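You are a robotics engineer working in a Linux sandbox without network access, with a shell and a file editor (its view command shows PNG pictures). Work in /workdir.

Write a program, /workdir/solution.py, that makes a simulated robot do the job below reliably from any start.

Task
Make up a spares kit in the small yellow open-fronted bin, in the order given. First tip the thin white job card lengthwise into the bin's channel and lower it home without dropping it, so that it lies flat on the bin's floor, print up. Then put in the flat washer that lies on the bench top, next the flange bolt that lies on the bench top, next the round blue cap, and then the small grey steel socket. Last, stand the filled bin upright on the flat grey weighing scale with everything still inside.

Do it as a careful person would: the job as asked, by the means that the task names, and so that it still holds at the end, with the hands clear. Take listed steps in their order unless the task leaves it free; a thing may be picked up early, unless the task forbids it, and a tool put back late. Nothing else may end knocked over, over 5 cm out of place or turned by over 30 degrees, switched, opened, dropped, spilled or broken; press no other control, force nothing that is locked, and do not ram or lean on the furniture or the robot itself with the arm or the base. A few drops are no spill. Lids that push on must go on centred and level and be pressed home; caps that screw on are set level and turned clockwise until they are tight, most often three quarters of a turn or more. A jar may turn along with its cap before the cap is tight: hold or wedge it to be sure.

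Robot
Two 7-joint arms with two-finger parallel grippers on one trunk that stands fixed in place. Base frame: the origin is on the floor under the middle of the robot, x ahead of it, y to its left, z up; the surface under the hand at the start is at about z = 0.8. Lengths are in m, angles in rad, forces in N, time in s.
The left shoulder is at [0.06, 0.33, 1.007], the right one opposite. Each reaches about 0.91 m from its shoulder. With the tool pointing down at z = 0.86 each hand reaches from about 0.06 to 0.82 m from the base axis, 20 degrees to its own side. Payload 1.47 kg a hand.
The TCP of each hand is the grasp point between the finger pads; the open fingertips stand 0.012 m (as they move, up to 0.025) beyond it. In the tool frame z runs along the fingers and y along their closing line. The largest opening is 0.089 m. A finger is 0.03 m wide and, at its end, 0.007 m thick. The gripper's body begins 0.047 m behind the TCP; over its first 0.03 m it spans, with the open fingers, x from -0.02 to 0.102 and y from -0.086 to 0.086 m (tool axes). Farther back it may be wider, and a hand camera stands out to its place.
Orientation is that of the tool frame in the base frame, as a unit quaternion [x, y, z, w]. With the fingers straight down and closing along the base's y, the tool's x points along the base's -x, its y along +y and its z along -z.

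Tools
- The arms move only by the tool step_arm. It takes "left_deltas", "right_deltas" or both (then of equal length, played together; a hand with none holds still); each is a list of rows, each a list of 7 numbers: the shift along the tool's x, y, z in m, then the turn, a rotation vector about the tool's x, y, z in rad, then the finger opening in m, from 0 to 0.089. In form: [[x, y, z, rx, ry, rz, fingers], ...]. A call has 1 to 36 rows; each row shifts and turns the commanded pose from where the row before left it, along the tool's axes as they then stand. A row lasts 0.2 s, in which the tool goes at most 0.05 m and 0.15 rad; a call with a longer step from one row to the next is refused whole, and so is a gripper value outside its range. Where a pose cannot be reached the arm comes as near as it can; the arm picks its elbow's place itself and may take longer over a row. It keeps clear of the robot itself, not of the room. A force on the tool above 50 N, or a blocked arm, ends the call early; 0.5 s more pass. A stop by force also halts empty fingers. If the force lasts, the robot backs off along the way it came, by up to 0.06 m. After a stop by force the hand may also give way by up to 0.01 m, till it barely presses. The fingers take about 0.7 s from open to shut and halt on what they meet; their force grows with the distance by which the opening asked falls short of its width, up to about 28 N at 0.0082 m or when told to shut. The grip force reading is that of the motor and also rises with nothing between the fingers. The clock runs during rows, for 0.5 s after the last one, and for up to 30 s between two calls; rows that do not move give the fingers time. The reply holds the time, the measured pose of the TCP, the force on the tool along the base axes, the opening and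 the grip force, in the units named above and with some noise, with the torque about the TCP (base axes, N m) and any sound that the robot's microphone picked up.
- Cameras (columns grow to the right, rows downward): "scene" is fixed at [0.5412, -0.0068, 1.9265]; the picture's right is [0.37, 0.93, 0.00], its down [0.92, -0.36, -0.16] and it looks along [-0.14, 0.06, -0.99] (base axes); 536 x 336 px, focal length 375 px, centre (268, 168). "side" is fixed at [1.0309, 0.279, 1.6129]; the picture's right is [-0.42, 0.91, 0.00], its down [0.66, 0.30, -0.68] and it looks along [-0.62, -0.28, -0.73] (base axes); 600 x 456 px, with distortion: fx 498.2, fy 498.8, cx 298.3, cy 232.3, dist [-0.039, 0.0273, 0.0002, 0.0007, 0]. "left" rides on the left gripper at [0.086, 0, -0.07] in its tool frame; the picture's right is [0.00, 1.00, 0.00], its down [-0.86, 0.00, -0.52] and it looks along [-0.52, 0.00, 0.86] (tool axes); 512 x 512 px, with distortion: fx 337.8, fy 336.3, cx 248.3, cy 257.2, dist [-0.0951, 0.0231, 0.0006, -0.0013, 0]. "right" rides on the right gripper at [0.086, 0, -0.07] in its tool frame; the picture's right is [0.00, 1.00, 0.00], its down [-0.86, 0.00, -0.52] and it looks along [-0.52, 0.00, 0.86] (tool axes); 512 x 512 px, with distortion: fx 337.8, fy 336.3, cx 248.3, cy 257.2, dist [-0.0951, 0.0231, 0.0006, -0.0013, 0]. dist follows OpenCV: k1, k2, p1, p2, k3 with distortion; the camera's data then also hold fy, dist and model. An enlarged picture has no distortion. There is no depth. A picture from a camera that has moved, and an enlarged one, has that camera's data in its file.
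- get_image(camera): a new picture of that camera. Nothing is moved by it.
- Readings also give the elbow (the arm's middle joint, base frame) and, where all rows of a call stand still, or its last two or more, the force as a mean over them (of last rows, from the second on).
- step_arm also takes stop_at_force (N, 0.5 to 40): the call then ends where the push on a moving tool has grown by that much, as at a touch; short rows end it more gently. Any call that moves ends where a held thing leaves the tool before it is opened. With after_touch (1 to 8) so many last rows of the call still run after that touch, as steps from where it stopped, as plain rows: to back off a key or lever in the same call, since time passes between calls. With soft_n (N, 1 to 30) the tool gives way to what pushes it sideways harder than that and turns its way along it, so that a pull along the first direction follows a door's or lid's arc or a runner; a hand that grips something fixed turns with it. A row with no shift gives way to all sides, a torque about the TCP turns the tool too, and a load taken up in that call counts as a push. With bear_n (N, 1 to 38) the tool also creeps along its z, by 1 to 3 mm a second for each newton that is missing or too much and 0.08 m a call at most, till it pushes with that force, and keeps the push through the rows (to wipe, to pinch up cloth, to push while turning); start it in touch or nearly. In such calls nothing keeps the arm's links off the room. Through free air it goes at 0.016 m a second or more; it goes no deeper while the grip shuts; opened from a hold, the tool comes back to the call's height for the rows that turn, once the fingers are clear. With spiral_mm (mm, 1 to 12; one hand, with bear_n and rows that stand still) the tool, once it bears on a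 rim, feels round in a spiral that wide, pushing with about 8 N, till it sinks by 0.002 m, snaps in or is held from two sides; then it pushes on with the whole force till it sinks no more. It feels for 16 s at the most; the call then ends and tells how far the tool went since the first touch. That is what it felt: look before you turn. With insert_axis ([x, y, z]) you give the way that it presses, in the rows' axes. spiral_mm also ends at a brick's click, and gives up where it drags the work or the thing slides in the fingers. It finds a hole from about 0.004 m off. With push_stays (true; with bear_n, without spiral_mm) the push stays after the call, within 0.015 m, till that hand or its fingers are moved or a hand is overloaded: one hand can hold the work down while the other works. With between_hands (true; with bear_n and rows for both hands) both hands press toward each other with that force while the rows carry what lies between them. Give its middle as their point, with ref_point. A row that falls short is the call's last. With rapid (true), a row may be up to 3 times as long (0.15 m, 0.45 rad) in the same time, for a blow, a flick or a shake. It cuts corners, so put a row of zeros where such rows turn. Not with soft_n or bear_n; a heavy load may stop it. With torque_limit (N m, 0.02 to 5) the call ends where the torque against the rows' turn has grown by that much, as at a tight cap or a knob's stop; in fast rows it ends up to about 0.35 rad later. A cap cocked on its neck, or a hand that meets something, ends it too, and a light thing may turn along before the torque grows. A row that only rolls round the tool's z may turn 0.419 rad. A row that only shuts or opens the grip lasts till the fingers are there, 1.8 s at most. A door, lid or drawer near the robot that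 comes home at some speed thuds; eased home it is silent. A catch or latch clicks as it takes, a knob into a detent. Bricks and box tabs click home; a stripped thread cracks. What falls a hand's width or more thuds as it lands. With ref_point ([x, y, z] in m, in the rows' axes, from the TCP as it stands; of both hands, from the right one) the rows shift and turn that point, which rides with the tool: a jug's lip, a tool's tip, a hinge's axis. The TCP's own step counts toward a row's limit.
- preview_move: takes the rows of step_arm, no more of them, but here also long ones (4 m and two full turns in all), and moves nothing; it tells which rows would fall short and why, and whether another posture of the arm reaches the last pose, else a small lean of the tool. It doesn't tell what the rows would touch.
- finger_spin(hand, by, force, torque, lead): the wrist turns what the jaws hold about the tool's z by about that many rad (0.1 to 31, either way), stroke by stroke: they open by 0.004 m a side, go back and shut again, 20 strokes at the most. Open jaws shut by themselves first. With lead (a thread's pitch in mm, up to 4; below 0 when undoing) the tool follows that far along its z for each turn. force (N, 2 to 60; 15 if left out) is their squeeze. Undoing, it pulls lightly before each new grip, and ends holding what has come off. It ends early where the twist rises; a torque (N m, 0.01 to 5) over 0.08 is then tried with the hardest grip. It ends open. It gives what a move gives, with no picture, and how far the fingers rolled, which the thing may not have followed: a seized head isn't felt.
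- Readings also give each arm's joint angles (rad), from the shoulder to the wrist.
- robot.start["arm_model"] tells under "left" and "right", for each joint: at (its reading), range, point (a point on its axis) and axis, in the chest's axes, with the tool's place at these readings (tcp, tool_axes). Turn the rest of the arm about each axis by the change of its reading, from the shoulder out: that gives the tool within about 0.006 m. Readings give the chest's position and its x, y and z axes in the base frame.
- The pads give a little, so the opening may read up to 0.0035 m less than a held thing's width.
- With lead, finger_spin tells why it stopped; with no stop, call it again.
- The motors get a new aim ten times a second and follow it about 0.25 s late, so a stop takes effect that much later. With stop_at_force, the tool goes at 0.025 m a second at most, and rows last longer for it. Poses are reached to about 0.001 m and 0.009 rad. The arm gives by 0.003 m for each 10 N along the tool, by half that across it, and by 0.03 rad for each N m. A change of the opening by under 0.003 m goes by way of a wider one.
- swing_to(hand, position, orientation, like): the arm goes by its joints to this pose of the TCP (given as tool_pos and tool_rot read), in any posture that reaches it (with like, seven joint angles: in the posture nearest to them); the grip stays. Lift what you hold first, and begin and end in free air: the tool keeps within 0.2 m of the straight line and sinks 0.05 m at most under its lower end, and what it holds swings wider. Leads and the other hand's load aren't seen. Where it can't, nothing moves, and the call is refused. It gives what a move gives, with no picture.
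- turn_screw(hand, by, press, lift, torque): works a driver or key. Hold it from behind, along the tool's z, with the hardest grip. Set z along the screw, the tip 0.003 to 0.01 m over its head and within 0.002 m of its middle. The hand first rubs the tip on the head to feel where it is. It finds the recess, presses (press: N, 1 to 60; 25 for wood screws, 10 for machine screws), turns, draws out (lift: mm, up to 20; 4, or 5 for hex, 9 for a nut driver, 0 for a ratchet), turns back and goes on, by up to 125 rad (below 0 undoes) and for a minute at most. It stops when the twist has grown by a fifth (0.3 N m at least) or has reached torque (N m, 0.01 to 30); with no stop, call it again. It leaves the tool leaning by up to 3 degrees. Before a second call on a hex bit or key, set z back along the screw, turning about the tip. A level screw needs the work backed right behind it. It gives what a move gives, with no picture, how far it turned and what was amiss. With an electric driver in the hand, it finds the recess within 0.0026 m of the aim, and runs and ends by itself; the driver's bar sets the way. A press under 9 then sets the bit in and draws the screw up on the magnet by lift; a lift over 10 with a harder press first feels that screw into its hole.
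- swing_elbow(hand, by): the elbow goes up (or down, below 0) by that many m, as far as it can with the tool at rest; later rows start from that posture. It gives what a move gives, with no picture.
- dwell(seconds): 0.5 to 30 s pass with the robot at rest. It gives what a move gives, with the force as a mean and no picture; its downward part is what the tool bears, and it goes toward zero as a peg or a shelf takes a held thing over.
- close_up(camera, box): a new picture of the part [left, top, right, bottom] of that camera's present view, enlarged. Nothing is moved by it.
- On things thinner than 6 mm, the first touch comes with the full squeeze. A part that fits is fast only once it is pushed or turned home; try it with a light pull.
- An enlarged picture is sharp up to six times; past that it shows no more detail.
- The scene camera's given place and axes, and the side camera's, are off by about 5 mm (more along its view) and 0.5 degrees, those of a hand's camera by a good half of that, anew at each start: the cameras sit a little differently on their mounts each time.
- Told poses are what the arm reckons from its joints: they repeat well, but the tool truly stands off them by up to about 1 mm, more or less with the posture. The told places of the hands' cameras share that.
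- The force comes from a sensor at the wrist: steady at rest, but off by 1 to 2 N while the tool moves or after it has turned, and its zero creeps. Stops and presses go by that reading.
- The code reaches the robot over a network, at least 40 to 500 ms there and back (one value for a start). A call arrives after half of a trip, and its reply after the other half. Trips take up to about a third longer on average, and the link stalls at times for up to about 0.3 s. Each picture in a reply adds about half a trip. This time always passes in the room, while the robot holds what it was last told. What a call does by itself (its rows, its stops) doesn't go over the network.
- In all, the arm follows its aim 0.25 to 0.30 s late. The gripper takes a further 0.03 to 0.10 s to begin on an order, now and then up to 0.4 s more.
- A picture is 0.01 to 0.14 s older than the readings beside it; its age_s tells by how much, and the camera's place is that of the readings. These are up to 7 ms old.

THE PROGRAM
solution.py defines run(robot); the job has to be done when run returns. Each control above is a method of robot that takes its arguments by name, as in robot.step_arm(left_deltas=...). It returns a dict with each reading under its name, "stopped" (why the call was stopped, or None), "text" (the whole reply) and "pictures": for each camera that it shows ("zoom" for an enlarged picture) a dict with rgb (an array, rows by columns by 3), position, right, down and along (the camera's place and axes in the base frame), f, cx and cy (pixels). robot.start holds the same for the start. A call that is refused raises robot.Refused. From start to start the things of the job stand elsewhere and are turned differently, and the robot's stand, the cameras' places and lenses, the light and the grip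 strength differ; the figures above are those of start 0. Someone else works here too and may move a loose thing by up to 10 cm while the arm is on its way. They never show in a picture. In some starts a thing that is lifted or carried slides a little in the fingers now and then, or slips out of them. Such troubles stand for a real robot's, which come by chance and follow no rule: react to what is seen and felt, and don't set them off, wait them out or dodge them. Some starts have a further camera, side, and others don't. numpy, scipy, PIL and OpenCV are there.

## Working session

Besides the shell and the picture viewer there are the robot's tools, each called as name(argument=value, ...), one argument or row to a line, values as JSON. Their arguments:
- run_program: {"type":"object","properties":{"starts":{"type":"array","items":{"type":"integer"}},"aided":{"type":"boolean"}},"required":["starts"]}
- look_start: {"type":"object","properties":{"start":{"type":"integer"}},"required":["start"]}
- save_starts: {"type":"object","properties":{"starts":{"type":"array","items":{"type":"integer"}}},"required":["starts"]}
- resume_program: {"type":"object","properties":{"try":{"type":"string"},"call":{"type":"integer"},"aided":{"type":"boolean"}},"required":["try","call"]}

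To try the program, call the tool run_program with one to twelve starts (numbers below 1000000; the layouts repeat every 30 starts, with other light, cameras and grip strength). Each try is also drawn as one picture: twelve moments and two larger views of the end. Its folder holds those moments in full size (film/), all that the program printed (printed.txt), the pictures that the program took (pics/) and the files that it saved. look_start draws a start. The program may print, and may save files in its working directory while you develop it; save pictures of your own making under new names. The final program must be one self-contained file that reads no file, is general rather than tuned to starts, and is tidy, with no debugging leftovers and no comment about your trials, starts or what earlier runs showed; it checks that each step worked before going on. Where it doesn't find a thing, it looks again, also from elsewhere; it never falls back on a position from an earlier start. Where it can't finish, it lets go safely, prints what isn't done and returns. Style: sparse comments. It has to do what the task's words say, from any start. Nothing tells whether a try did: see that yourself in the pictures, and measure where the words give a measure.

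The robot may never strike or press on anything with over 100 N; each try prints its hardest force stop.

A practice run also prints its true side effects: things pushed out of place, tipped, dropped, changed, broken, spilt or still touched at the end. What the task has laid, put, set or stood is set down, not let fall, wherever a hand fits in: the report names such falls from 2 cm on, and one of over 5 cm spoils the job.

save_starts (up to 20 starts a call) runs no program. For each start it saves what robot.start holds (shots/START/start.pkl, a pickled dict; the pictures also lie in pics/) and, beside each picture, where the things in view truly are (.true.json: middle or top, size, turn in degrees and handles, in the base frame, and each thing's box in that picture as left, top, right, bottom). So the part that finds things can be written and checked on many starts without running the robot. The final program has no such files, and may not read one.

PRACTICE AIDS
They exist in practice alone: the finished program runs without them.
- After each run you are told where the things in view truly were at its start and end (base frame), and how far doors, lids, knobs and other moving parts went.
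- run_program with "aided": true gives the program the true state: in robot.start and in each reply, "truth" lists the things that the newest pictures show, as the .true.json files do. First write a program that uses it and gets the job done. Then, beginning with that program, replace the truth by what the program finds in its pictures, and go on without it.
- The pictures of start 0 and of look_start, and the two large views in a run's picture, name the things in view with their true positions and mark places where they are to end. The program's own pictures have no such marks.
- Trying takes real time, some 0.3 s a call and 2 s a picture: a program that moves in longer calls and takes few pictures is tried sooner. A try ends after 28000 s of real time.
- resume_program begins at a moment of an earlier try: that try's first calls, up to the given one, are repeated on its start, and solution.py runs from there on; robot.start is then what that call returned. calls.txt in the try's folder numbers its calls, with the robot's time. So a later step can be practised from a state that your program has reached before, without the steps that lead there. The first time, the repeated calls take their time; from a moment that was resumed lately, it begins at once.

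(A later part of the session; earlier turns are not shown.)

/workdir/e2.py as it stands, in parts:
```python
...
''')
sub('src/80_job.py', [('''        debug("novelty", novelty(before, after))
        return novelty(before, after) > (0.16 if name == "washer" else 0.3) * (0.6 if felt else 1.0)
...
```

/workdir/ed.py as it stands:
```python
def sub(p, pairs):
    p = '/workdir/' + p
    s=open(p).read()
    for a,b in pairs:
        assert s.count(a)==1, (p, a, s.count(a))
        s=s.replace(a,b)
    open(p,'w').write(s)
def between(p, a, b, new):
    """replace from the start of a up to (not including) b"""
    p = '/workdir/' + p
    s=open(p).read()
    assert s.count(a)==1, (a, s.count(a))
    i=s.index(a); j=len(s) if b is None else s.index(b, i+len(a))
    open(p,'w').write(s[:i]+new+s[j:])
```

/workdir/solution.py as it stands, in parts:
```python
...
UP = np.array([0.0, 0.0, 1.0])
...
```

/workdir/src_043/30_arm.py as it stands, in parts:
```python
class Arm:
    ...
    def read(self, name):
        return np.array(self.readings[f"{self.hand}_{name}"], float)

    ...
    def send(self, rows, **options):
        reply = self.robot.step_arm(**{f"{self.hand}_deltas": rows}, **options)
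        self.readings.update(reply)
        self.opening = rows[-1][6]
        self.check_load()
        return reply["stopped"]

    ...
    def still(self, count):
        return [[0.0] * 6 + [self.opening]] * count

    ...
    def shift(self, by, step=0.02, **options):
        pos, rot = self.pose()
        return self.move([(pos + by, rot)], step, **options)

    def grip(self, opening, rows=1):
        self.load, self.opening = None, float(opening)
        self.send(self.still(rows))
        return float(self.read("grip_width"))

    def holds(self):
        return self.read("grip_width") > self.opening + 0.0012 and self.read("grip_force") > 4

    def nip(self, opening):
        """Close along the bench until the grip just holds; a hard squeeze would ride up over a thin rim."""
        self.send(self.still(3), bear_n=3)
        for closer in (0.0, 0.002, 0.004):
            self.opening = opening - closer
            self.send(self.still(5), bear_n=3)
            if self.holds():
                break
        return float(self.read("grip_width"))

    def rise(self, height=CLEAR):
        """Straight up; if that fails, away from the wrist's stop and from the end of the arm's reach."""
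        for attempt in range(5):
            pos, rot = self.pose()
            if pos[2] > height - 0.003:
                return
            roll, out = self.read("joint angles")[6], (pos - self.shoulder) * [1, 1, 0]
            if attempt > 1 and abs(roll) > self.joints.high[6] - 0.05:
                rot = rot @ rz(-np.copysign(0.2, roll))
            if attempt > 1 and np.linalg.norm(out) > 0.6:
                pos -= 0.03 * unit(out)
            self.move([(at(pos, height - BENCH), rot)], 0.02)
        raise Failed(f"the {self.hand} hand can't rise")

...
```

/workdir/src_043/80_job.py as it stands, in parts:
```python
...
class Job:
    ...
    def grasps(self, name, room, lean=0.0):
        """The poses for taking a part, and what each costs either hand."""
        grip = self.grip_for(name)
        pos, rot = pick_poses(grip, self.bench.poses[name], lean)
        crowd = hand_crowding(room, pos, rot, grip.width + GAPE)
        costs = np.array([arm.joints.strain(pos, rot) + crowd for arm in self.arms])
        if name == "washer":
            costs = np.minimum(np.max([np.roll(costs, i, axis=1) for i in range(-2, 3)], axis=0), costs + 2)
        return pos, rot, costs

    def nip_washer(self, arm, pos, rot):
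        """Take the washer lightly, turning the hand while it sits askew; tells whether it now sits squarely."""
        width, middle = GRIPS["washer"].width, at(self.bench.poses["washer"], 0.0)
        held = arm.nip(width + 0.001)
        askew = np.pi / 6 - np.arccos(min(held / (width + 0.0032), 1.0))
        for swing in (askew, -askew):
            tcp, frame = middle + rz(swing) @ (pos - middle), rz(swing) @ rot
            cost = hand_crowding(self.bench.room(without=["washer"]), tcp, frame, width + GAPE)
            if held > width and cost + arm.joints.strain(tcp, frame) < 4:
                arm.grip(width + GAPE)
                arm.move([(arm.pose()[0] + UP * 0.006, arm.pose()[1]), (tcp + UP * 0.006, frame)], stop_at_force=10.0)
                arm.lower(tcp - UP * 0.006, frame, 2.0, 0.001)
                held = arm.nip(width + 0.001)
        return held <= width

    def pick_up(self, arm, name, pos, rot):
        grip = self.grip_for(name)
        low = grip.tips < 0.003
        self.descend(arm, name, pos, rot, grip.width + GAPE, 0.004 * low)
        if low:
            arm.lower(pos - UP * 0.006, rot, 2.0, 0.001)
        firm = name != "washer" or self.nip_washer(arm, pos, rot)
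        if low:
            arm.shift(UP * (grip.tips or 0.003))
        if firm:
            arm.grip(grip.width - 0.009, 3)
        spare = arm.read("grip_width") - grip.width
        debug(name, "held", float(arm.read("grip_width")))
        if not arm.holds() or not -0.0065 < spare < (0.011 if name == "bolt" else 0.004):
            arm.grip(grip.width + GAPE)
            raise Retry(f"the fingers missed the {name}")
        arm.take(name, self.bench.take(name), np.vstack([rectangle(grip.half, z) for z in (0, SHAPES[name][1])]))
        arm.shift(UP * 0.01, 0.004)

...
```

```bash
cd /workdir; python3 - <<'EOF'
from ed import *
between('src/30_arm.py', '    def nip(self, opening):', '    def rise(', '''    def close_low(self, opening, rows=5):
        """Move the fingers with their tips kept on the bench."""
        self.opening = opening
        self.send(self.still(rows), bear_n=3)

    def nip(self, opening):
        """Close along the bench until the grip just holds; a hard squeeze would ride up over a thin rim."""
        self.close_low(self.opening, 3)
        for closer in (0.0, 0.002, 0.004):
            self.close_low(opening - closer)
            if self.holds():
                break
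        return float(self.read("grip_width"))

''')
sub('src/80_job.py', [
('"""Take the washer lightly, turning the hand while it sits askew; tells whether it now sits squarely."""',
 '"""Take the washer lightly, turning the hand while it sits askew. A full squeeze would shoot it out."""'),
('''        return held <= width
''', '''        if held <= width:
            arm.close_low(width - 0.005)
'''),
('''        firm = name != "washer" or self.nip_washer(arm, pos, rot)
        if low:
            arm.shift(UP * (grip.tips or 0.003))
        if firm:
            arm.grip(grip.width - 0.009, 3)
''', '''        if name == "washer":
            self.nip_washer(arm, pos, rot)
            arm.shift(UP * 0.003)
        else:
            if low:
                arm.shift(UP * grip.tips)
            arm.grip(grip.width - 0.009, 3)
''')])
EOF
./build.sh final; cp solution.py final_059.py; cp -r src src_059; md5sum solution.py; diff final_044.py final_059.py
```

```text
72bcc4869b3e84dcced99702b4c5ead2  solution.py
264a265,269
>     def close_low(self, opening, rows=5):
>         """Move the fingers with their tips kept on the bench."""
>         self.opening = opening
>         self.send(self.still(rows), bear_n=3)
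> 
267c272
<         self.send(self.still(3), bear_n=3)
---
>         self.close_low(self.opening, 3)
269,270c274
<             self.opening = opening - closer
<             self.send(self.still(5), bear_n=3)
---
>             self.close_low(opening - closer)
1594c1598
<         """Take the washer lightly, turning the hand while it sits askew; tells whether it now sits squarely."""
---
>         """Take the washer lightly, turning the hand while it sits askew. A full squeeze would shoot it out."""
1606c1610,1611
<         return held <= width
---
>         if held <= width:
>             arm.close_low(width - 0.005)
1614,1617c1619,1624
<         firm = name != "washer" or self.nip_washer(arm, pos, rot)
<         if low:
<             arm.shift(UP * (grip.tips or 0.003))
<         if firm:
---
>         if name == "washer":
>             self.nip_washer(arm, pos, rot)
>             arm.shift(UP * 0.003)
>         else:
>             if low:
>                 arm.shift(UP * grip.tips)
```

run_program(
  starts=[169,170,171,172,173,174,175,176,177,178,179,180],
)

```text
start 169: the program ran to its end; ended at 538 s after 274 calls; force stops 0; side effects: none; picture: runs/059_start169/film.png
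truly, at the start (base frame, m): job card middle [0.405, 0.049, 0.8], turned -165.0 degrees; small bolt bin top [0.547, -0.074, 0.804], turned -174.0 degrees; washer middle [0.516, 0.132, 0.801], turned 51.0 degrees; flange bolt middle [0.374, -0.236, 0.808], turned 165.0 degrees; new breather cap middle [0.475, 0.282, 0.808], turned 34.0 degrees; socket middle [0.526, 0.069, 0.814], turned -74.0 degrees; small bolt bin middle [0.547, -0.072, 0.837], turned -174.0 degrees; bench scale middle [0.532, -0.313, 0.809], turned 4.0 degrees; bench scale tare button middle [0.593, -0.395, 0.819], slid to -0.0 (shut 0.0, open 0.002)
truly, at the end (base frame, m): job card middle [0.536, -0.303, 0.822], turned -99.0 degrees; small bolt bin top [0.532, -0.312, 0.822], turned -9.0 degrees; washer middle [0.507, -0.346, 0.823], turned -69.0 degrees; flange bolt middle [0.545, -0.301, 0.83], turned -100.0 degrees; new breather cap middle [0.545, -0.353, 0.83], turned 173.0 degrees; socket middle [0.509, -0.313, 0.836], turned 82.0 degrees; small bolt bin middle [0.532, -0.314, 0.855], turned -9.0 degrees; bench scale middle [0.532, -0.313, 0.809], turned 4.0 degrees
truly, parts that move: bench scale tare button slides from 0 (shut) to 2 (open) mm: -0 at the start, -0 to -0 on the way, -0 at the end; left bench drawer slides from 0 (shut) to 380 (open) mm: 0 at the start, 0 to 0 on the way, 0 at the end

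start 170: the program ran to its end; ended at 708 s after 374 calls; force stops 0; side effects: none; picture: runs/059_start170/film.png
truly, at the start (base frame, m): job card middle [0.584, 0.301, 0.8], turned 80.0 degrees; small bolt bin top [0.58, 0.0, 0.804], turned 180.0 degrees; washer middle [0.618, -0.142, 0.801], turned -77.0 degrees; flange bolt middle [0.491, 0.113, 0.808], turned -87.0 degrees; new breather cap middle [0.58, 0.207, 0.808], turned 19.0 degrees; socket middle [0.663, 0.101, 0.814], turned -19.0 degrees; small bolt bin middle [0.58, 0.002, 0.837], turned 180.0 degrees; bench scale middle [0.436, -0.373, 0.809], turned -45.0 degrees; bench scale tare button middle [0.414, -0.473, 0.819], slid to -0.0 (shut 0.0, open 0.002)
truly, at the end (base frame, m): job card middle [0.426, -0.38, 0.822], turned -147.0 degrees; small bolt bin top [0.434, -0.374, 0.822], turned 123.0 degrees; washer middle [0.477, -0.37, 0.823], turned -117.0 degrees; flange bolt middle [0.417, -0.371, 0.83], turned 33.0 degrees; new breather cap middle [0.452, -0.337, 0.83], turned 69.0 degrees; socket middle [0.449, -0.39, 0.836], turned -117.0 degrees; small bolt bin middle [0.435, -0.373, 0.855], turned 123.0 degrees; bench scale middle [0.436, -0.373, 0.809], turned -45.0 degrees; bench scale tare button middle [0.414, -0.473, 0.819], slid to -0.0 (shut 0.0, open 0.002)
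truly, parts that move: bench scale tare button slides from 0 (shut) to 2 (open) mm: -0 at the start, -0 to -0 on the way, -0 at the end; nutrunner trigger slides from 0 (shut) to 4 (open) mm: -0 at the start, -0 to -0 on the way, -0 at the end; left bench drawer slides from 0 (shut) to 380 (open) mm: 0 at the start, 0 to 0 on the way, 0 at the end
Trying again: the fingers missed the washer.
Trying again: the fingers missed the socket.
Trying again: the left hand can't get where it should.

start 171: the program ran to its end; ended at 617 s after 283 calls; force stops 0; side effects: none; picture: runs/059_start171/film.png
truly, at the start (base frame, m): job card middle [0.488, 0.501, 0.8], turned -158.0 degrees; small bolt bin top [0.507, 0.156, 0.804], turned 42.0 degrees; washer middle [0.457, 0.354, 0.801], turned -39.0 degrees; flange bolt middle [0.359, 0.102, 0.808], turned -134.0 degrees; new breather cap middle [0.34, 0.214, 0.808], turned -131.0 degrees; socket middle [0.649, 0.383, 0.814], turned 26.0 degrees; small bolt bin middle [0.508, 0.155, 0.837], turned 42.0 degrees; bench scale middle [0.401, -0.092, 0.809], turned -42.0 degrees; bench scale tare button middle [0.384, -0.193, 0.819], slid to -0.0 (shut 0.0, open 0.002); rubber stamp middle [0.63, -0.178, 0.839], turned -90.0 degrees; sponge middle [0.7, 0.0, 0.816]
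truly, at the end (base frame, m): job card middle [0.39, -0.098, 0.822], turned 35.0 degrees; small bolt bin top [0.399, -0.093, 0.822], turned 125.0 degrees; washer middle [0.439, -0.09, 0.823], turned -57.0 degrees; flange bolt middle [0.382, -0.092, 0.83], turned 35.0 degrees; new breather cap middle [0.418, -0.056, 0.83], turned -110.0 degrees; socket middle [0.413, -0.108, 0.836], turned 4.0 degrees; small bolt bin middle [0.401, -0.092, 0.855], turned 125.0 degrees; bench scale middle [0.401, -0.092, 0.809], turned -42.0 degrees
truly, parts that move: bench scale tare button slides from 0 (shut) to 2 (open) mm: -0 at the start, -0 to -0 on the way, -0 at the end; nutrunner trigger slides from 0 (shut) to 4 (open) mm: -0 at the start, -0 to -0 on the way, -0 at the end; left bench drawer slides from 0 (shut) to 380 (open) mm: 0 at the start, 0 to 0 on the way, 0 at the end

start 172: the program ran to its end; ended at 497 s after 255 calls; force stops 0; side effects: none; picture: runs/059_start172/film.png
truly, at the start (base frame, m): job card middle [0.42, 0.377, 0.8], turned 158.0 degrees; small bolt bin top [0.549, 0.063, 0.804], turned 177.0 degrees; washer middle [0.402, -0.06, 0.801], turned 162.0 degrees; flange bolt middle [0.413, 0.194, 0.808], turned -175.0 degrees; new breather cap middle [0.681, 0.301, 0.808], turned 71.0 degrees; socket middle [0.637, 0.303, 0.814], turned -142.0 degrees; small bolt bin middle [0.549, 0.065, 0.837], turned 177.0 degrees; bench scale middle [0.476, -0.215, 0.809], turned 98.0 degrees; bench scale tare button middle [0.554, -0.149, 0.819], slid to -0.0 (shut 0.0, open 0.002)
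truly, at the end (base frame, m): job card middle [0.487, -0.221, 0.822], turned 175.0 degrees; small bolt bin top [0.477, -0.217, 0.822], turned -95.0 degrees; washer middle [0.443, -0.197, 0.823], turned -95.0 degrees; flange bolt middle [0.492, -0.231, 0.83], turned 175.0 degrees; new breather cap middle [0.442, -0.233, 0.83], turned 170.0 degrees; socket middle [0.476, -0.198, 0.836], turned 5.0 degrees; small bolt bin middle [0.475, -0.217, 0.855], turned -95.0 degrees; bench scale middle [0.476, -0.215, 0.809], turned 98.0 degrees
truly, parts that move: bench scale tare button slides from 0 (shut) to 2 (open) mm: -0 at the start, -0 to -0 on the way, -0 at the end; nutrunner trigger slides from 0 (shut) to 4 (open) mm: -0 at the start, -0 to -0 on the way, -0 at the end; left bench drawer slides from 0 (shut) to 380 (open) mm: 0 at the start, 0 to 0 on the way, 0 at the end

start 173: the program ran to its end; ended at 667 s after 330 calls; force stops 0; side effects: none; picture: runs/059_start173/film.png
truly, at the start (base frame, m): job card middle [0.357, 0.356, 0.8], turned -98.0 degrees; small bolt bin top [0.506, 0.024, 0.804], turned -17.0 degrees; washer middle [0.401, 0.001, 0.801], turned 171.0 degrees; flange bolt middle [0.365, 0.139, 0.808], turned -1.0 degrees; new breather cap middle [0.34, 0.062, 0.808], turned 163.0 degrees; socket middle [0.449, 0.3, 0.814], turned 113.0 degrees; small bolt bin middle [0.505, 0.022, 0.837], turned -17.0 degrees; bench scale middle [0.349, -0.242, 0.809], turned -50.0 degrees; rubber stamp middle [0.548, -0.3, 0.839], turned -90.0 degrees; bench scale tare button middle [0.319, -0.34, 0.819], slid to -0.0 (shut 0.0, open 0.002); sponge middle [0.65, 0.0, 0.816]
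truly, at the end (base frame, m): job card middle [0.361, -0.238, 0.822], turned -153.0 degrees; small bolt bin top [0.351, -0.242, 0.822], turned -63.0 degrees; washer middle [0.31, -0.241, 0.823], turned 177.0 degrees; flange bolt middle [0.368, -0.247, 0.83], turned -153.0 degrees; new breather cap middle [0.328, -0.278, 0.83], turned -112.0 degrees; socket middle [0.337, -0.227, 0.836], turned 157.0 degrees; small bolt bin middle [0.349, -0.243, 0.855], turned -63.0 degrees; bench scale middle [0.349, -0.242, 0.809], turned -50.0 degrees; bench scale tare button middle [0.319, -0.34, 0.819], slid to -0.0 (shut 0.0, open 0.002)
truly, parts that move: bench scale tare button slides from 0 (shut) to 2 (open) mm: -0 at the start, -0 to -0 on the way, -0 at the end; nutrunner trigger slides from 0 (shut) to 4 (open) mm: -0 at the start, -0 to -0 on the way, -0 at the end; left bench drawer slides from 0 (shut) to 380 (open) mm: 0 at the start, 0 to 0 on the way, 0 at the end

start 174: the program ran to its end; ended at 674 s after 301 calls; force stops 0; side effects: none; picture: runs/059_start174/film.png
truly, at the start (base frame, m): job card middle [0.416, 0.36, 0.8], turned -77.0 degrees; small bolt bin top [0.513, 0.2, 0.804], turned -110.0 degrees; washer middle [0.38, 0.102, 0.801], turned -165.0 degrees; flange bolt middle [0.346, 0.05, 0.808], turned -92.0 degrees; new breather cap middle [0.507, 0.094, 0.808], turned -94.0 degrees; socket middle [0.58, 0.379, 0.814], turned -30.0 degrees; small bolt bin middle [0.511, 0.201, 0.837], turned -110.0 degrees; bench scale middle [0.47, -0.207, 0.809], turned -7.0 degrees; rubber stamp middle [0.63, -0.149, 0.839], turned -90.0 degrees
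truly, at the end (base frame, m): job card middle [0.467, -0.22, 0.822], turned -109.0 degrees; small bolt bin top [0.469, -0.209, 0.822], turned 161.0 degrees; washer middle [0.501, -0.181, 0.823], turned 101.0 degrees; flange bolt middle [0.452, -0.219, 0.83], turned 72.0 degrees; new breather cap middle [0.462, -0.17, 0.83], turned -51.0 degrees; socket middle [0.491, -0.212, 0.836], turned -48.0 degrees; small bolt bin middle [0.47, -0.208, 0.855], turned 161.0 degrees; bench scale middle [0.47, -0.207, 0.809], turned -7.0 degrees
truly, parts that move: bench scale tare button slides from 0 (shut) to 2 (open) mm: -0 at the start, -0 to -0 on the way, -0 at the end; nutrunner trigger slides from 0 (shut) to 4 (open) mm: -0 at the start, -0 to -0 on the way, -0 at the end; left bench drawer slides from 0 (shut) to 380 (open) mm: 0 at the start, 0 to 0 on the way, 0 at the end

start 175: the program ran to its end; ended at 562 s after 309 calls; force stops 0; side effects: none; picture: runs/059_start175/film.png
truly, at the start (base frame, m): job card middle [0.381, 0.389, 0.8], turned -123.0 degrees; small bolt bin top [0.447, 0.028, 0.804], turned 167.0 degrees; washer middle [0.4, 0.138, 0.801], turned -166.0 degrees; flange bolt middle [0.323, 0.064, 0.808], turned 118.0 degrees; new breather cap middle [0.613, 0.283, 0.808], turned 97.0 degrees; socket middle [0.556, 0.052, 0.814], turned -17.0 degrees; small bolt bin middle [0.447, 0.03, 0.837], turned 167.0 degrees; bench scale middle [0.416, -0.434, 0.809], turned -106.0 degrees; sponge middle [0.65, -0.05, 0.816]; rubber stamp middle [0.58, -0.297, 0.839], turned -90.0 degrees
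truly, at the end (base frame, m): job card middle [0.406, -0.43, 0.822], turned -29.0 degrees; small bolt bin top [0.415, -0.433, 0.822], turned 61.0 degrees; washer middle [0.438, -0.471, 0.823], turned 1.0 degrees; flange bolt middle [0.41, -0.417, 0.83], turned -29.0 degrees; new breather cap middle [0.456, -0.436, 0.83], turned -96.0 degrees; socket middle [0.41, -0.455, 0.836], turned 168.0 degrees; small bolt bin middle [0.417, -0.434, 0.855], turned 61.0 degrees; bench scale middle [0.416, -0.434, 0.809], turned -106.0 degrees; bench scale tare button middle [0.318, -0.463, 0.819], slid to -0.0 (shut 0.0, open 0.002); nutrunner trigger middle [0.644, -0.51, 1.003], slid to -0.0 (shut 0.0, open 0.004); main battery pack middle [0.67, -0.51, 1.112], turned -90.0 degrees
truly, parts that move: nutrunner trigger slides from 0 (shut) to 4 (open) mm: -0 at the start, -0 to -0 on the way, -0 at the end; bench scale tare button slides from 0 (shut) to 2 (open) mm: -0 at the start, -0 to -0 on the way, -0 at the end; left bench drawer slides from 0 (shut) to 380 (open) mm: 0 at the start, 0 to 0 on the way, 0 at the end
Trying again: the fingers missed the washer.

start 176: the program ran to its end; ended at 585 s after 318 calls; force stops 0; side effects: none; picture: runs/059_start176/film.png
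truly, at the start (base frame, m): job card middle [0.456, 0.314, 0.8], turned -66.0 degrees; small bolt bin top [0.482, -0.111, 0.804], turned -172.0 degrees; washer middle [0.471, 0.154, 0.801], turned -5.0 degrees; flange bolt middle [0.326, -0.019, 0.808], turned 115.0 degrees; new breather cap middle [0.68, 0.321, 0.808], turned -61.0 degrees; socket middle [0.541, 0.246, 0.814], turned -77.0 degrees; small bolt bin middle [0.482, -0.109, 0.837], turned -172.0 degrees; bench scale middle [0.428, -0.351, 0.809], turned 21.0 degrees; bench scale tare button middle [0.51, -0.412, 0.819], slid to -0.0 (shut 0.0, open 0.002); rubber stamp middle [0.63, -0.312, 0.839], turned -90.0 degrees
truly, at the end (base frame, m): job card middle [0.431, -0.362, 0.822], turned -81.0 degrees; small bolt bin top [0.428, -0.352, 0.822], turned -171.0 degrees; washer middle [0.444, -0.314, 0.823], turned 9.0 degrees; flange bolt middle [0.42, -0.366, 0.83], turned 99.0 degrees; new breather cap middle [0.403, -0.319, 0.83], turned 54.0 degrees; socket middle [0.448, -0.343, 0.836], turned -51.0 degrees; small bolt bin middle [0.427, -0.35, 0.855], turned -171.0 degrees; bench scale middle [0.428, -0.351, 0.809], turned 21.0 degrees; bench scale tare button middle [0.51, -0.412, 0.819], slid to -0.0 (shut 0.0, open 0.002)
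truly, parts that move: bench scale tare button slides from 0 (shut) to 2 (open) mm: -0 at the start, -0 to -0 on the way, -0 at the end; left bench drawer slides from 0 (shut) to 380 (open) mm: 0 at the start, 0 to 0 on the way, 0 at the end
Trying again: the bolt isn't where it was.

start 177: the program ran to its end; ended at 686 s after 323 calls; force stops 0; side effects: none; picture: runs/059_start177/film.png
truly, at the start (base frame, m): job card middle [0.35, 0.382, 0.8], turned 57.0 degrees; small bolt bin top [0.401, 0.01, 0.804], turned -118.0 degrees; washer middle [0.519, 0.2, 0.801], turned -16.0 degrees; flange bolt middle [0.539, -0.125, 0.808], turned -134.0 degrees; new breather cap middle [0.343, 0.165, 0.808], turned 49.0 degrees; socket middle [0.527, 0.405, 0.814], turned -37.0 degrees; small bolt bin middle [0.399, 0.011, 0.837], turned -118.0 degrees; bench scale middle [0.437, -0.351, 0.809], turned 6.0 degrees; rubber stamp middle [0.58, -0.257, 0.839], turned -90.0 degrees; sponge middle [0.65, -0.05, 0.816]
truly, at the end (base frame, m): job card middle [0.434, -0.363, 0.822], turned -97.0 degrees; small bolt bin top [0.438, -0.353, 0.822], turned 173.0 degrees; washer middle [0.461, -0.319, 0.823], turned -7.0 degrees; flange bolt middle [0.423, -0.365, 0.83], turned 83.0 degrees; new breather cap middle [0.422, -0.316, 0.83], turned 119.0 degrees; socket middle [0.458, -0.352, 0.836], turned -7.0 degrees; small bolt bin middle [0.438, -0.351, 0.855], turned 173.0 degrees; bench scale middle [0.437, -0.351, 0.809], turned 6.0 degrees; nutrunner trigger middle [0.644, -0.51, 1.003], slid to -0.0 (shut 0.0, open 0.004); main battery pack middle [0.67, -0.51, 1.112], turned -90.0 degrees; bench scale tare button middle [0.5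, -0.431, 0.819], slid to -0.0 (shut 0.0, open 0.002)
truly, parts that move: nutrunner trigger slides from 0 (shut) to 4 (open) mm: -0 at the start, -0 to -0 on the way, -0 at the end; bench scale tare button slides from 0 (shut) to 2 (open) mm: -0 at the start, -0 to -0 on the way, -0 at the end; left bench drawer slides from 0 (shut) to 380 (open) mm: 0 at the start, 0 to 0 on the way, 0 at the end

start 178: the program ran to its end; ended at 660 s after 329 calls; force stops 0; side effects: none; picture: runs/059_start178/film.png
truly, at the start (base frame, m): job card middle [0.3, 0.427, 0.8], turned 75.0 degrees; small bolt bin top [0.424, 0.033, 0.804], turned -7.0 degrees; washer middle [0.33, -0.044, 0.801], turned 22.0 degrees; flange bolt middle [0.554, -0.02, 0.808], turned -142.0 degrees; new breather cap middle [0.444, 0.202, 0.808], turned -38.0 degrees; socket middle [0.598, 0.239, 0.814], turned -2.0 degrees; small bolt bin middle [0.424, 0.031, 0.837], turned -7.0 degrees; bench scale middle [0.415, -0.278, 0.809], turned -71.0 degrees; sponge middle [0.65, -0.05, 0.816]; rubber stamp middle [0.58, -0.276, 0.839], turned -90.0 degrees; bench scale tare button middle [0.351, -0.358, 0.819], slid to -0.0 (shut 0.0, open 0.002)
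truly, at the end (base frame, m): job card middle [0.402, -0.281, 0.822], turned -175.0 degrees; small bolt bin top [0.412, -0.279, 0.822], turned 95.0 degrees; washer middle [0.452, -0.3, 0.823], turned 154.0 degrees; flange bolt middle [0.397, -0.27, 0.83], turned 5.0 degrees; new breather cap middle [0.446, -0.259, 0.83], turned 147.0 degrees; socket middle [0.42, -0.3, 0.836], turned 22.0 degrees; small bolt bin middle [0.414, -0.279, 0.855], turned 95.0 degrees; bench scale middle [0.415, -0.278, 0.809], turned -71.0 degrees; bench scale tare button middle [0.351, -0.358, 0.819], slid to -0.0 (shut 0.0, open 0.002); nutrunner trigger middle [0.644, -0.51, 1.003], slid to -0.0 (shut 0.0, open 0.004); main battery pack middle [0.67, -0.51, 1.112], turned -90.0 degrees
truly, parts that move: bench scale tare button slides from 0 (shut) to 2 (open) mm: -0 at the start, -0 to -0 on the way, -0 at the end; nutrunner trigger slides from 0 (shut) to 4 (open) mm: -0 at the start, -0 to -0 on the way, -0 at the end; left bench drawer slides from 0 (shut) to 380 (open) mm: 0 at the start, 0 to 0 on the way, 0 at the end

start 179: the program ran to its end; ended at 649 s after 297 calls; force stops 0; side effects: none; picture: runs/059_start179/film.png
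truly, at the start (base frame, m): job card middle [0.401, 0.415, 0.8], turned 85.0 degrees; small bolt bin top [0.5, 0.212, 0.804], turned -20.0 degrees; washer middle [0.319, 0.373, 0.801], turned -111.0 degrees; flange bolt middle [0.324, 0.045, 0.808], turned -6.0 degrees; new breather cap middle [0.602, 0.22, 0.808], turned 91.0 degrees; socket middle [0.478, 0.445, 0.814], turned -56.0 degrees; small bolt bin middle [0.499, 0.21, 0.837], turned -20.0 degrees; bench scale middle [0.425, -0.25, 0.809], turned -2.0 degrees; rubber stamp middle [0.63, -0.105, 0.839], turned -90.0 degrees; sponge middle [0.7, 0.05, 0.816]; ink pad middle [0.77, -0.13, 0.808], turned -90.0 degrees
truly, at the end (base frame, m): job card middle [0.428, -0.237, 0.822], turned 75.0 degrees; small bolt bin top [0.426, -0.247, 0.822], turned -15.0 degrees; washer middle [0.399, -0.278, 0.823], turned 105.0 degrees; flange bolt middle [0.443, -0.237, 0.83], turned -105.0 degrees; new breather cap middle [0.436, -0.286, 0.83], turned 90.0 degrees; socket middle [0.404, -0.246, 0.836], turned -160.0 degrees; small bolt bin middle [0.426, -0.249, 0.855], turned -15.0 degrees; bench scale middle [0.425, -0.25, 0.809], turned -2.0 degrees
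truly, parts that move: nutrunner trigger slides from 0 (shut) to 4 (open) mm: -0 at the start, -0 to -0 on the way, -0 at the end; bench scale tare button slides from 0 (shut) to 2 (open) mm: -0 at the start, -0 to -0 on the way, -0 at the end; left bench drawer slides from 0 (shut) to 380 (open) mm: 0 at the start, 0 to 0 on the way, 0 at the end

start 180: the program ran to its end; ended at 624 s after 305 calls; force stops 0; side effects: none; picture: runs/059_start180/film.png
truly, at the start (base frame, m): job card middle [0.415, 0.367, 0.8], turned -102.0 degrees; small bolt bin top [0.583, 0.05, 0.804], turned 180.0 degrees; washer middle [0.409, 0.11, 0.801], turned 179.0 degrees; flange bolt middle [0.341, -0.132, 0.808], turned 87.0 degrees; new breather cap middle [0.383, 0.208, 0.808], turned 68.0 degrees; socket middle [0.605, 0.351, 0.814], turned -10.0 degrees; small bolt bin middle [0.583, 0.052, 0.837], turned 180.0 degrees; bench scale middle [0.456, -0.319, 0.809], turned -36.0 degrees
truly, at the end (base frame, m): job card middle [0.448, -0.326, 0.822], turned 41.0 degrees; small bolt bin top [0.455, -0.319, 0.822], turned 131.0 degrees; washer middle [0.496, -0.312, 0.823], turned -169.0 degrees; flange bolt middle [0.436, -0.317, 0.83], turned 41.0 degrees; new breather cap middle [0.469, -0.282, 0.83], turned 95.0 degrees; socket middle [0.474, -0.336, 0.836], turned 11.0 degrees; small bolt bin middle [0.457, -0.318, 0.855], turned 131.0 degrees; bench scale middle [0.456, -0.319, 0.809], turned -36.0 degrees; bench scale tare button middle [0.451, -0.421, 0.819], slid to -0.0 (shut 0.0, open 0.002)
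truly, parts that move: nutrunner trigger slides from 0 (shut) to 4 (open) mm: -0 at the start, -0 to -0 on the way, -0 at the end; bench scale tare button slides from 0 (shut) to 2 (open) mm: -0 at the start, -0 to -0 on the way, -0 at the end; left bench drawer slides from 0 (shut) to 380 (open) mm: 0 at the start, 0 to 0 on the way, 0 at the end
```

```bash
cd /workdir; md5sum solution.py final_059.py; for d in runs/059*; do echo "$d $(cat $d/printed.txt | tr '\n' ' ')"; done; grep -n -i -E "debug|truth|open\(|pickle|start [0-9]|trial" solution.py; python3 -m pyflakes solution.py 2>&1 | head; awk 'length>120' solution.py | wc -l
```

```text
72bcc4869b3e84dcced99702b4c5ead2  solution.py
72bcc4869b3e84dcced99702b4c5ead2  final_059.py
runs/059_start169 
runs/059_start170 Trying again: the fingers missed the washer. Trying again: the fingers missed the socket. Trying again: the left hand can't get where it should. 
runs/059_start171 
runs/059_start172 
runs/059_start173 
runs/059_start174 
runs/059_start175 Trying again: the fingers missed the washer. 
runs/059_start176 Trying again: the bolt isn't where it was. 
runs/059_start177 
runs/059_start178 
runs/059_start179 
runs/059_start180 
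643:        def gaps(trial):
644:            out, corners = [], pieces(trial).reshape(-1, 3)
649:            return np.concatenate(out + [hold * (trial - first)])
python3.13: No module named pyflakes
0
```

View /workdir/runs/059_start170/film.png

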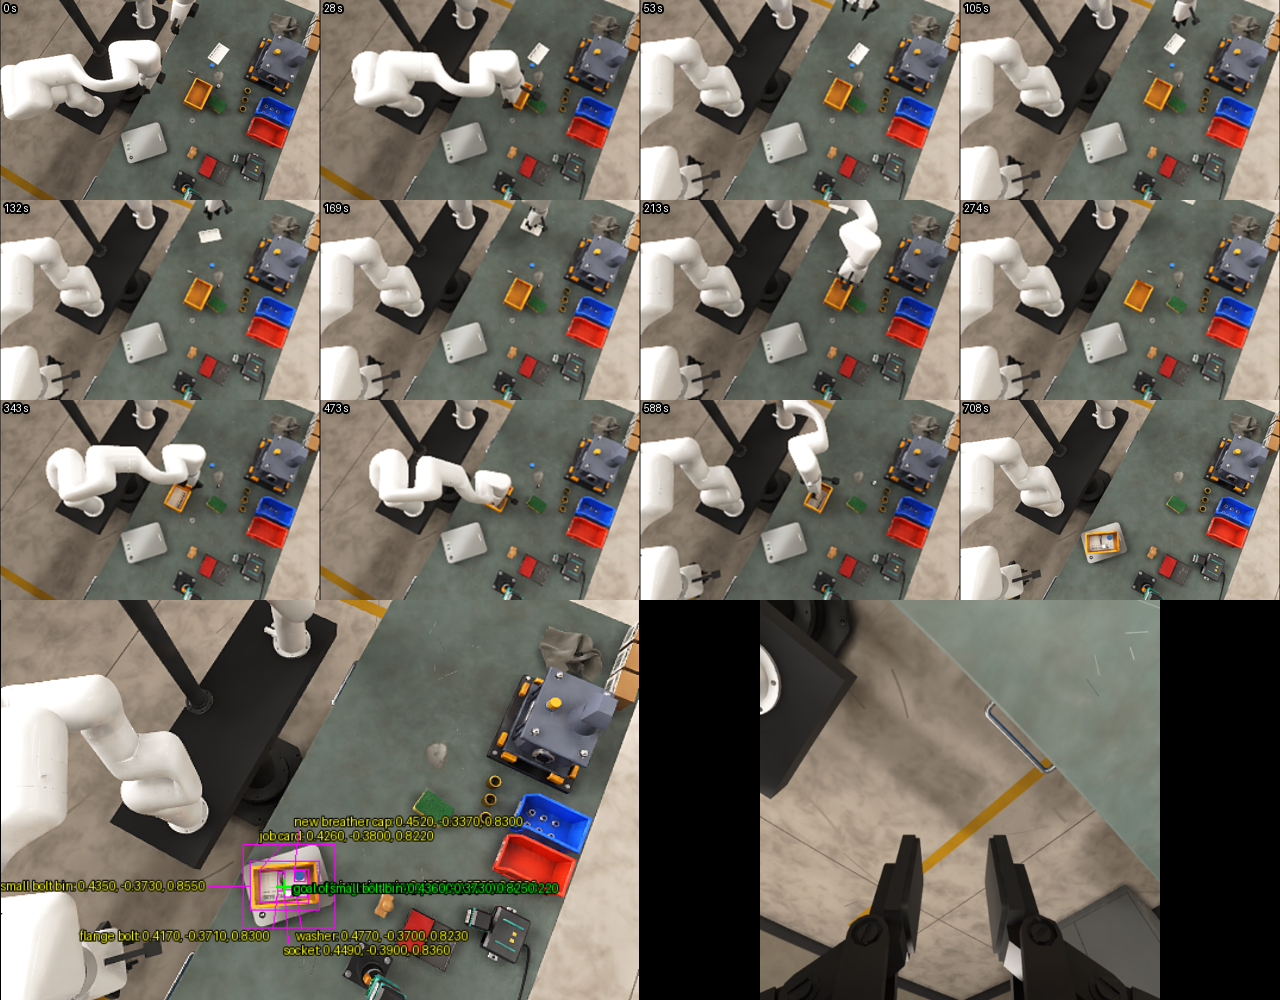

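```bash
cd /workdir; cat > ends.py <<'EOF'
import sys, glob, cv2, numpy as np
tiles = []
for d in sorted(glob.glob(f'runs/{sys.argv[1]}_*')):
    f = sorted(glob.glob(d + '/pics/*.png'), key=lambda p: int(p.split('/')[-1].split('_')[0]))[-1]
    im = cv2.imread(f)
    t = cv2.resize(im[106:406, 100:400], (400, 400), interpolation=cv2.INTER_CUBIC)
    cv2.putText(t, d[-3:], (5, 22), 0, 0.7, (0, 0, 255), 2)
    tiles.append(t)
cv2.imwrite(f'ends_{sys.argv[1]}.png', np.vstack([np.hstack(tiles[i:i + 4]) for i in range(0, 12, 4)]))
EOF
python3 ends.py 059
```

```text
(no output)
```

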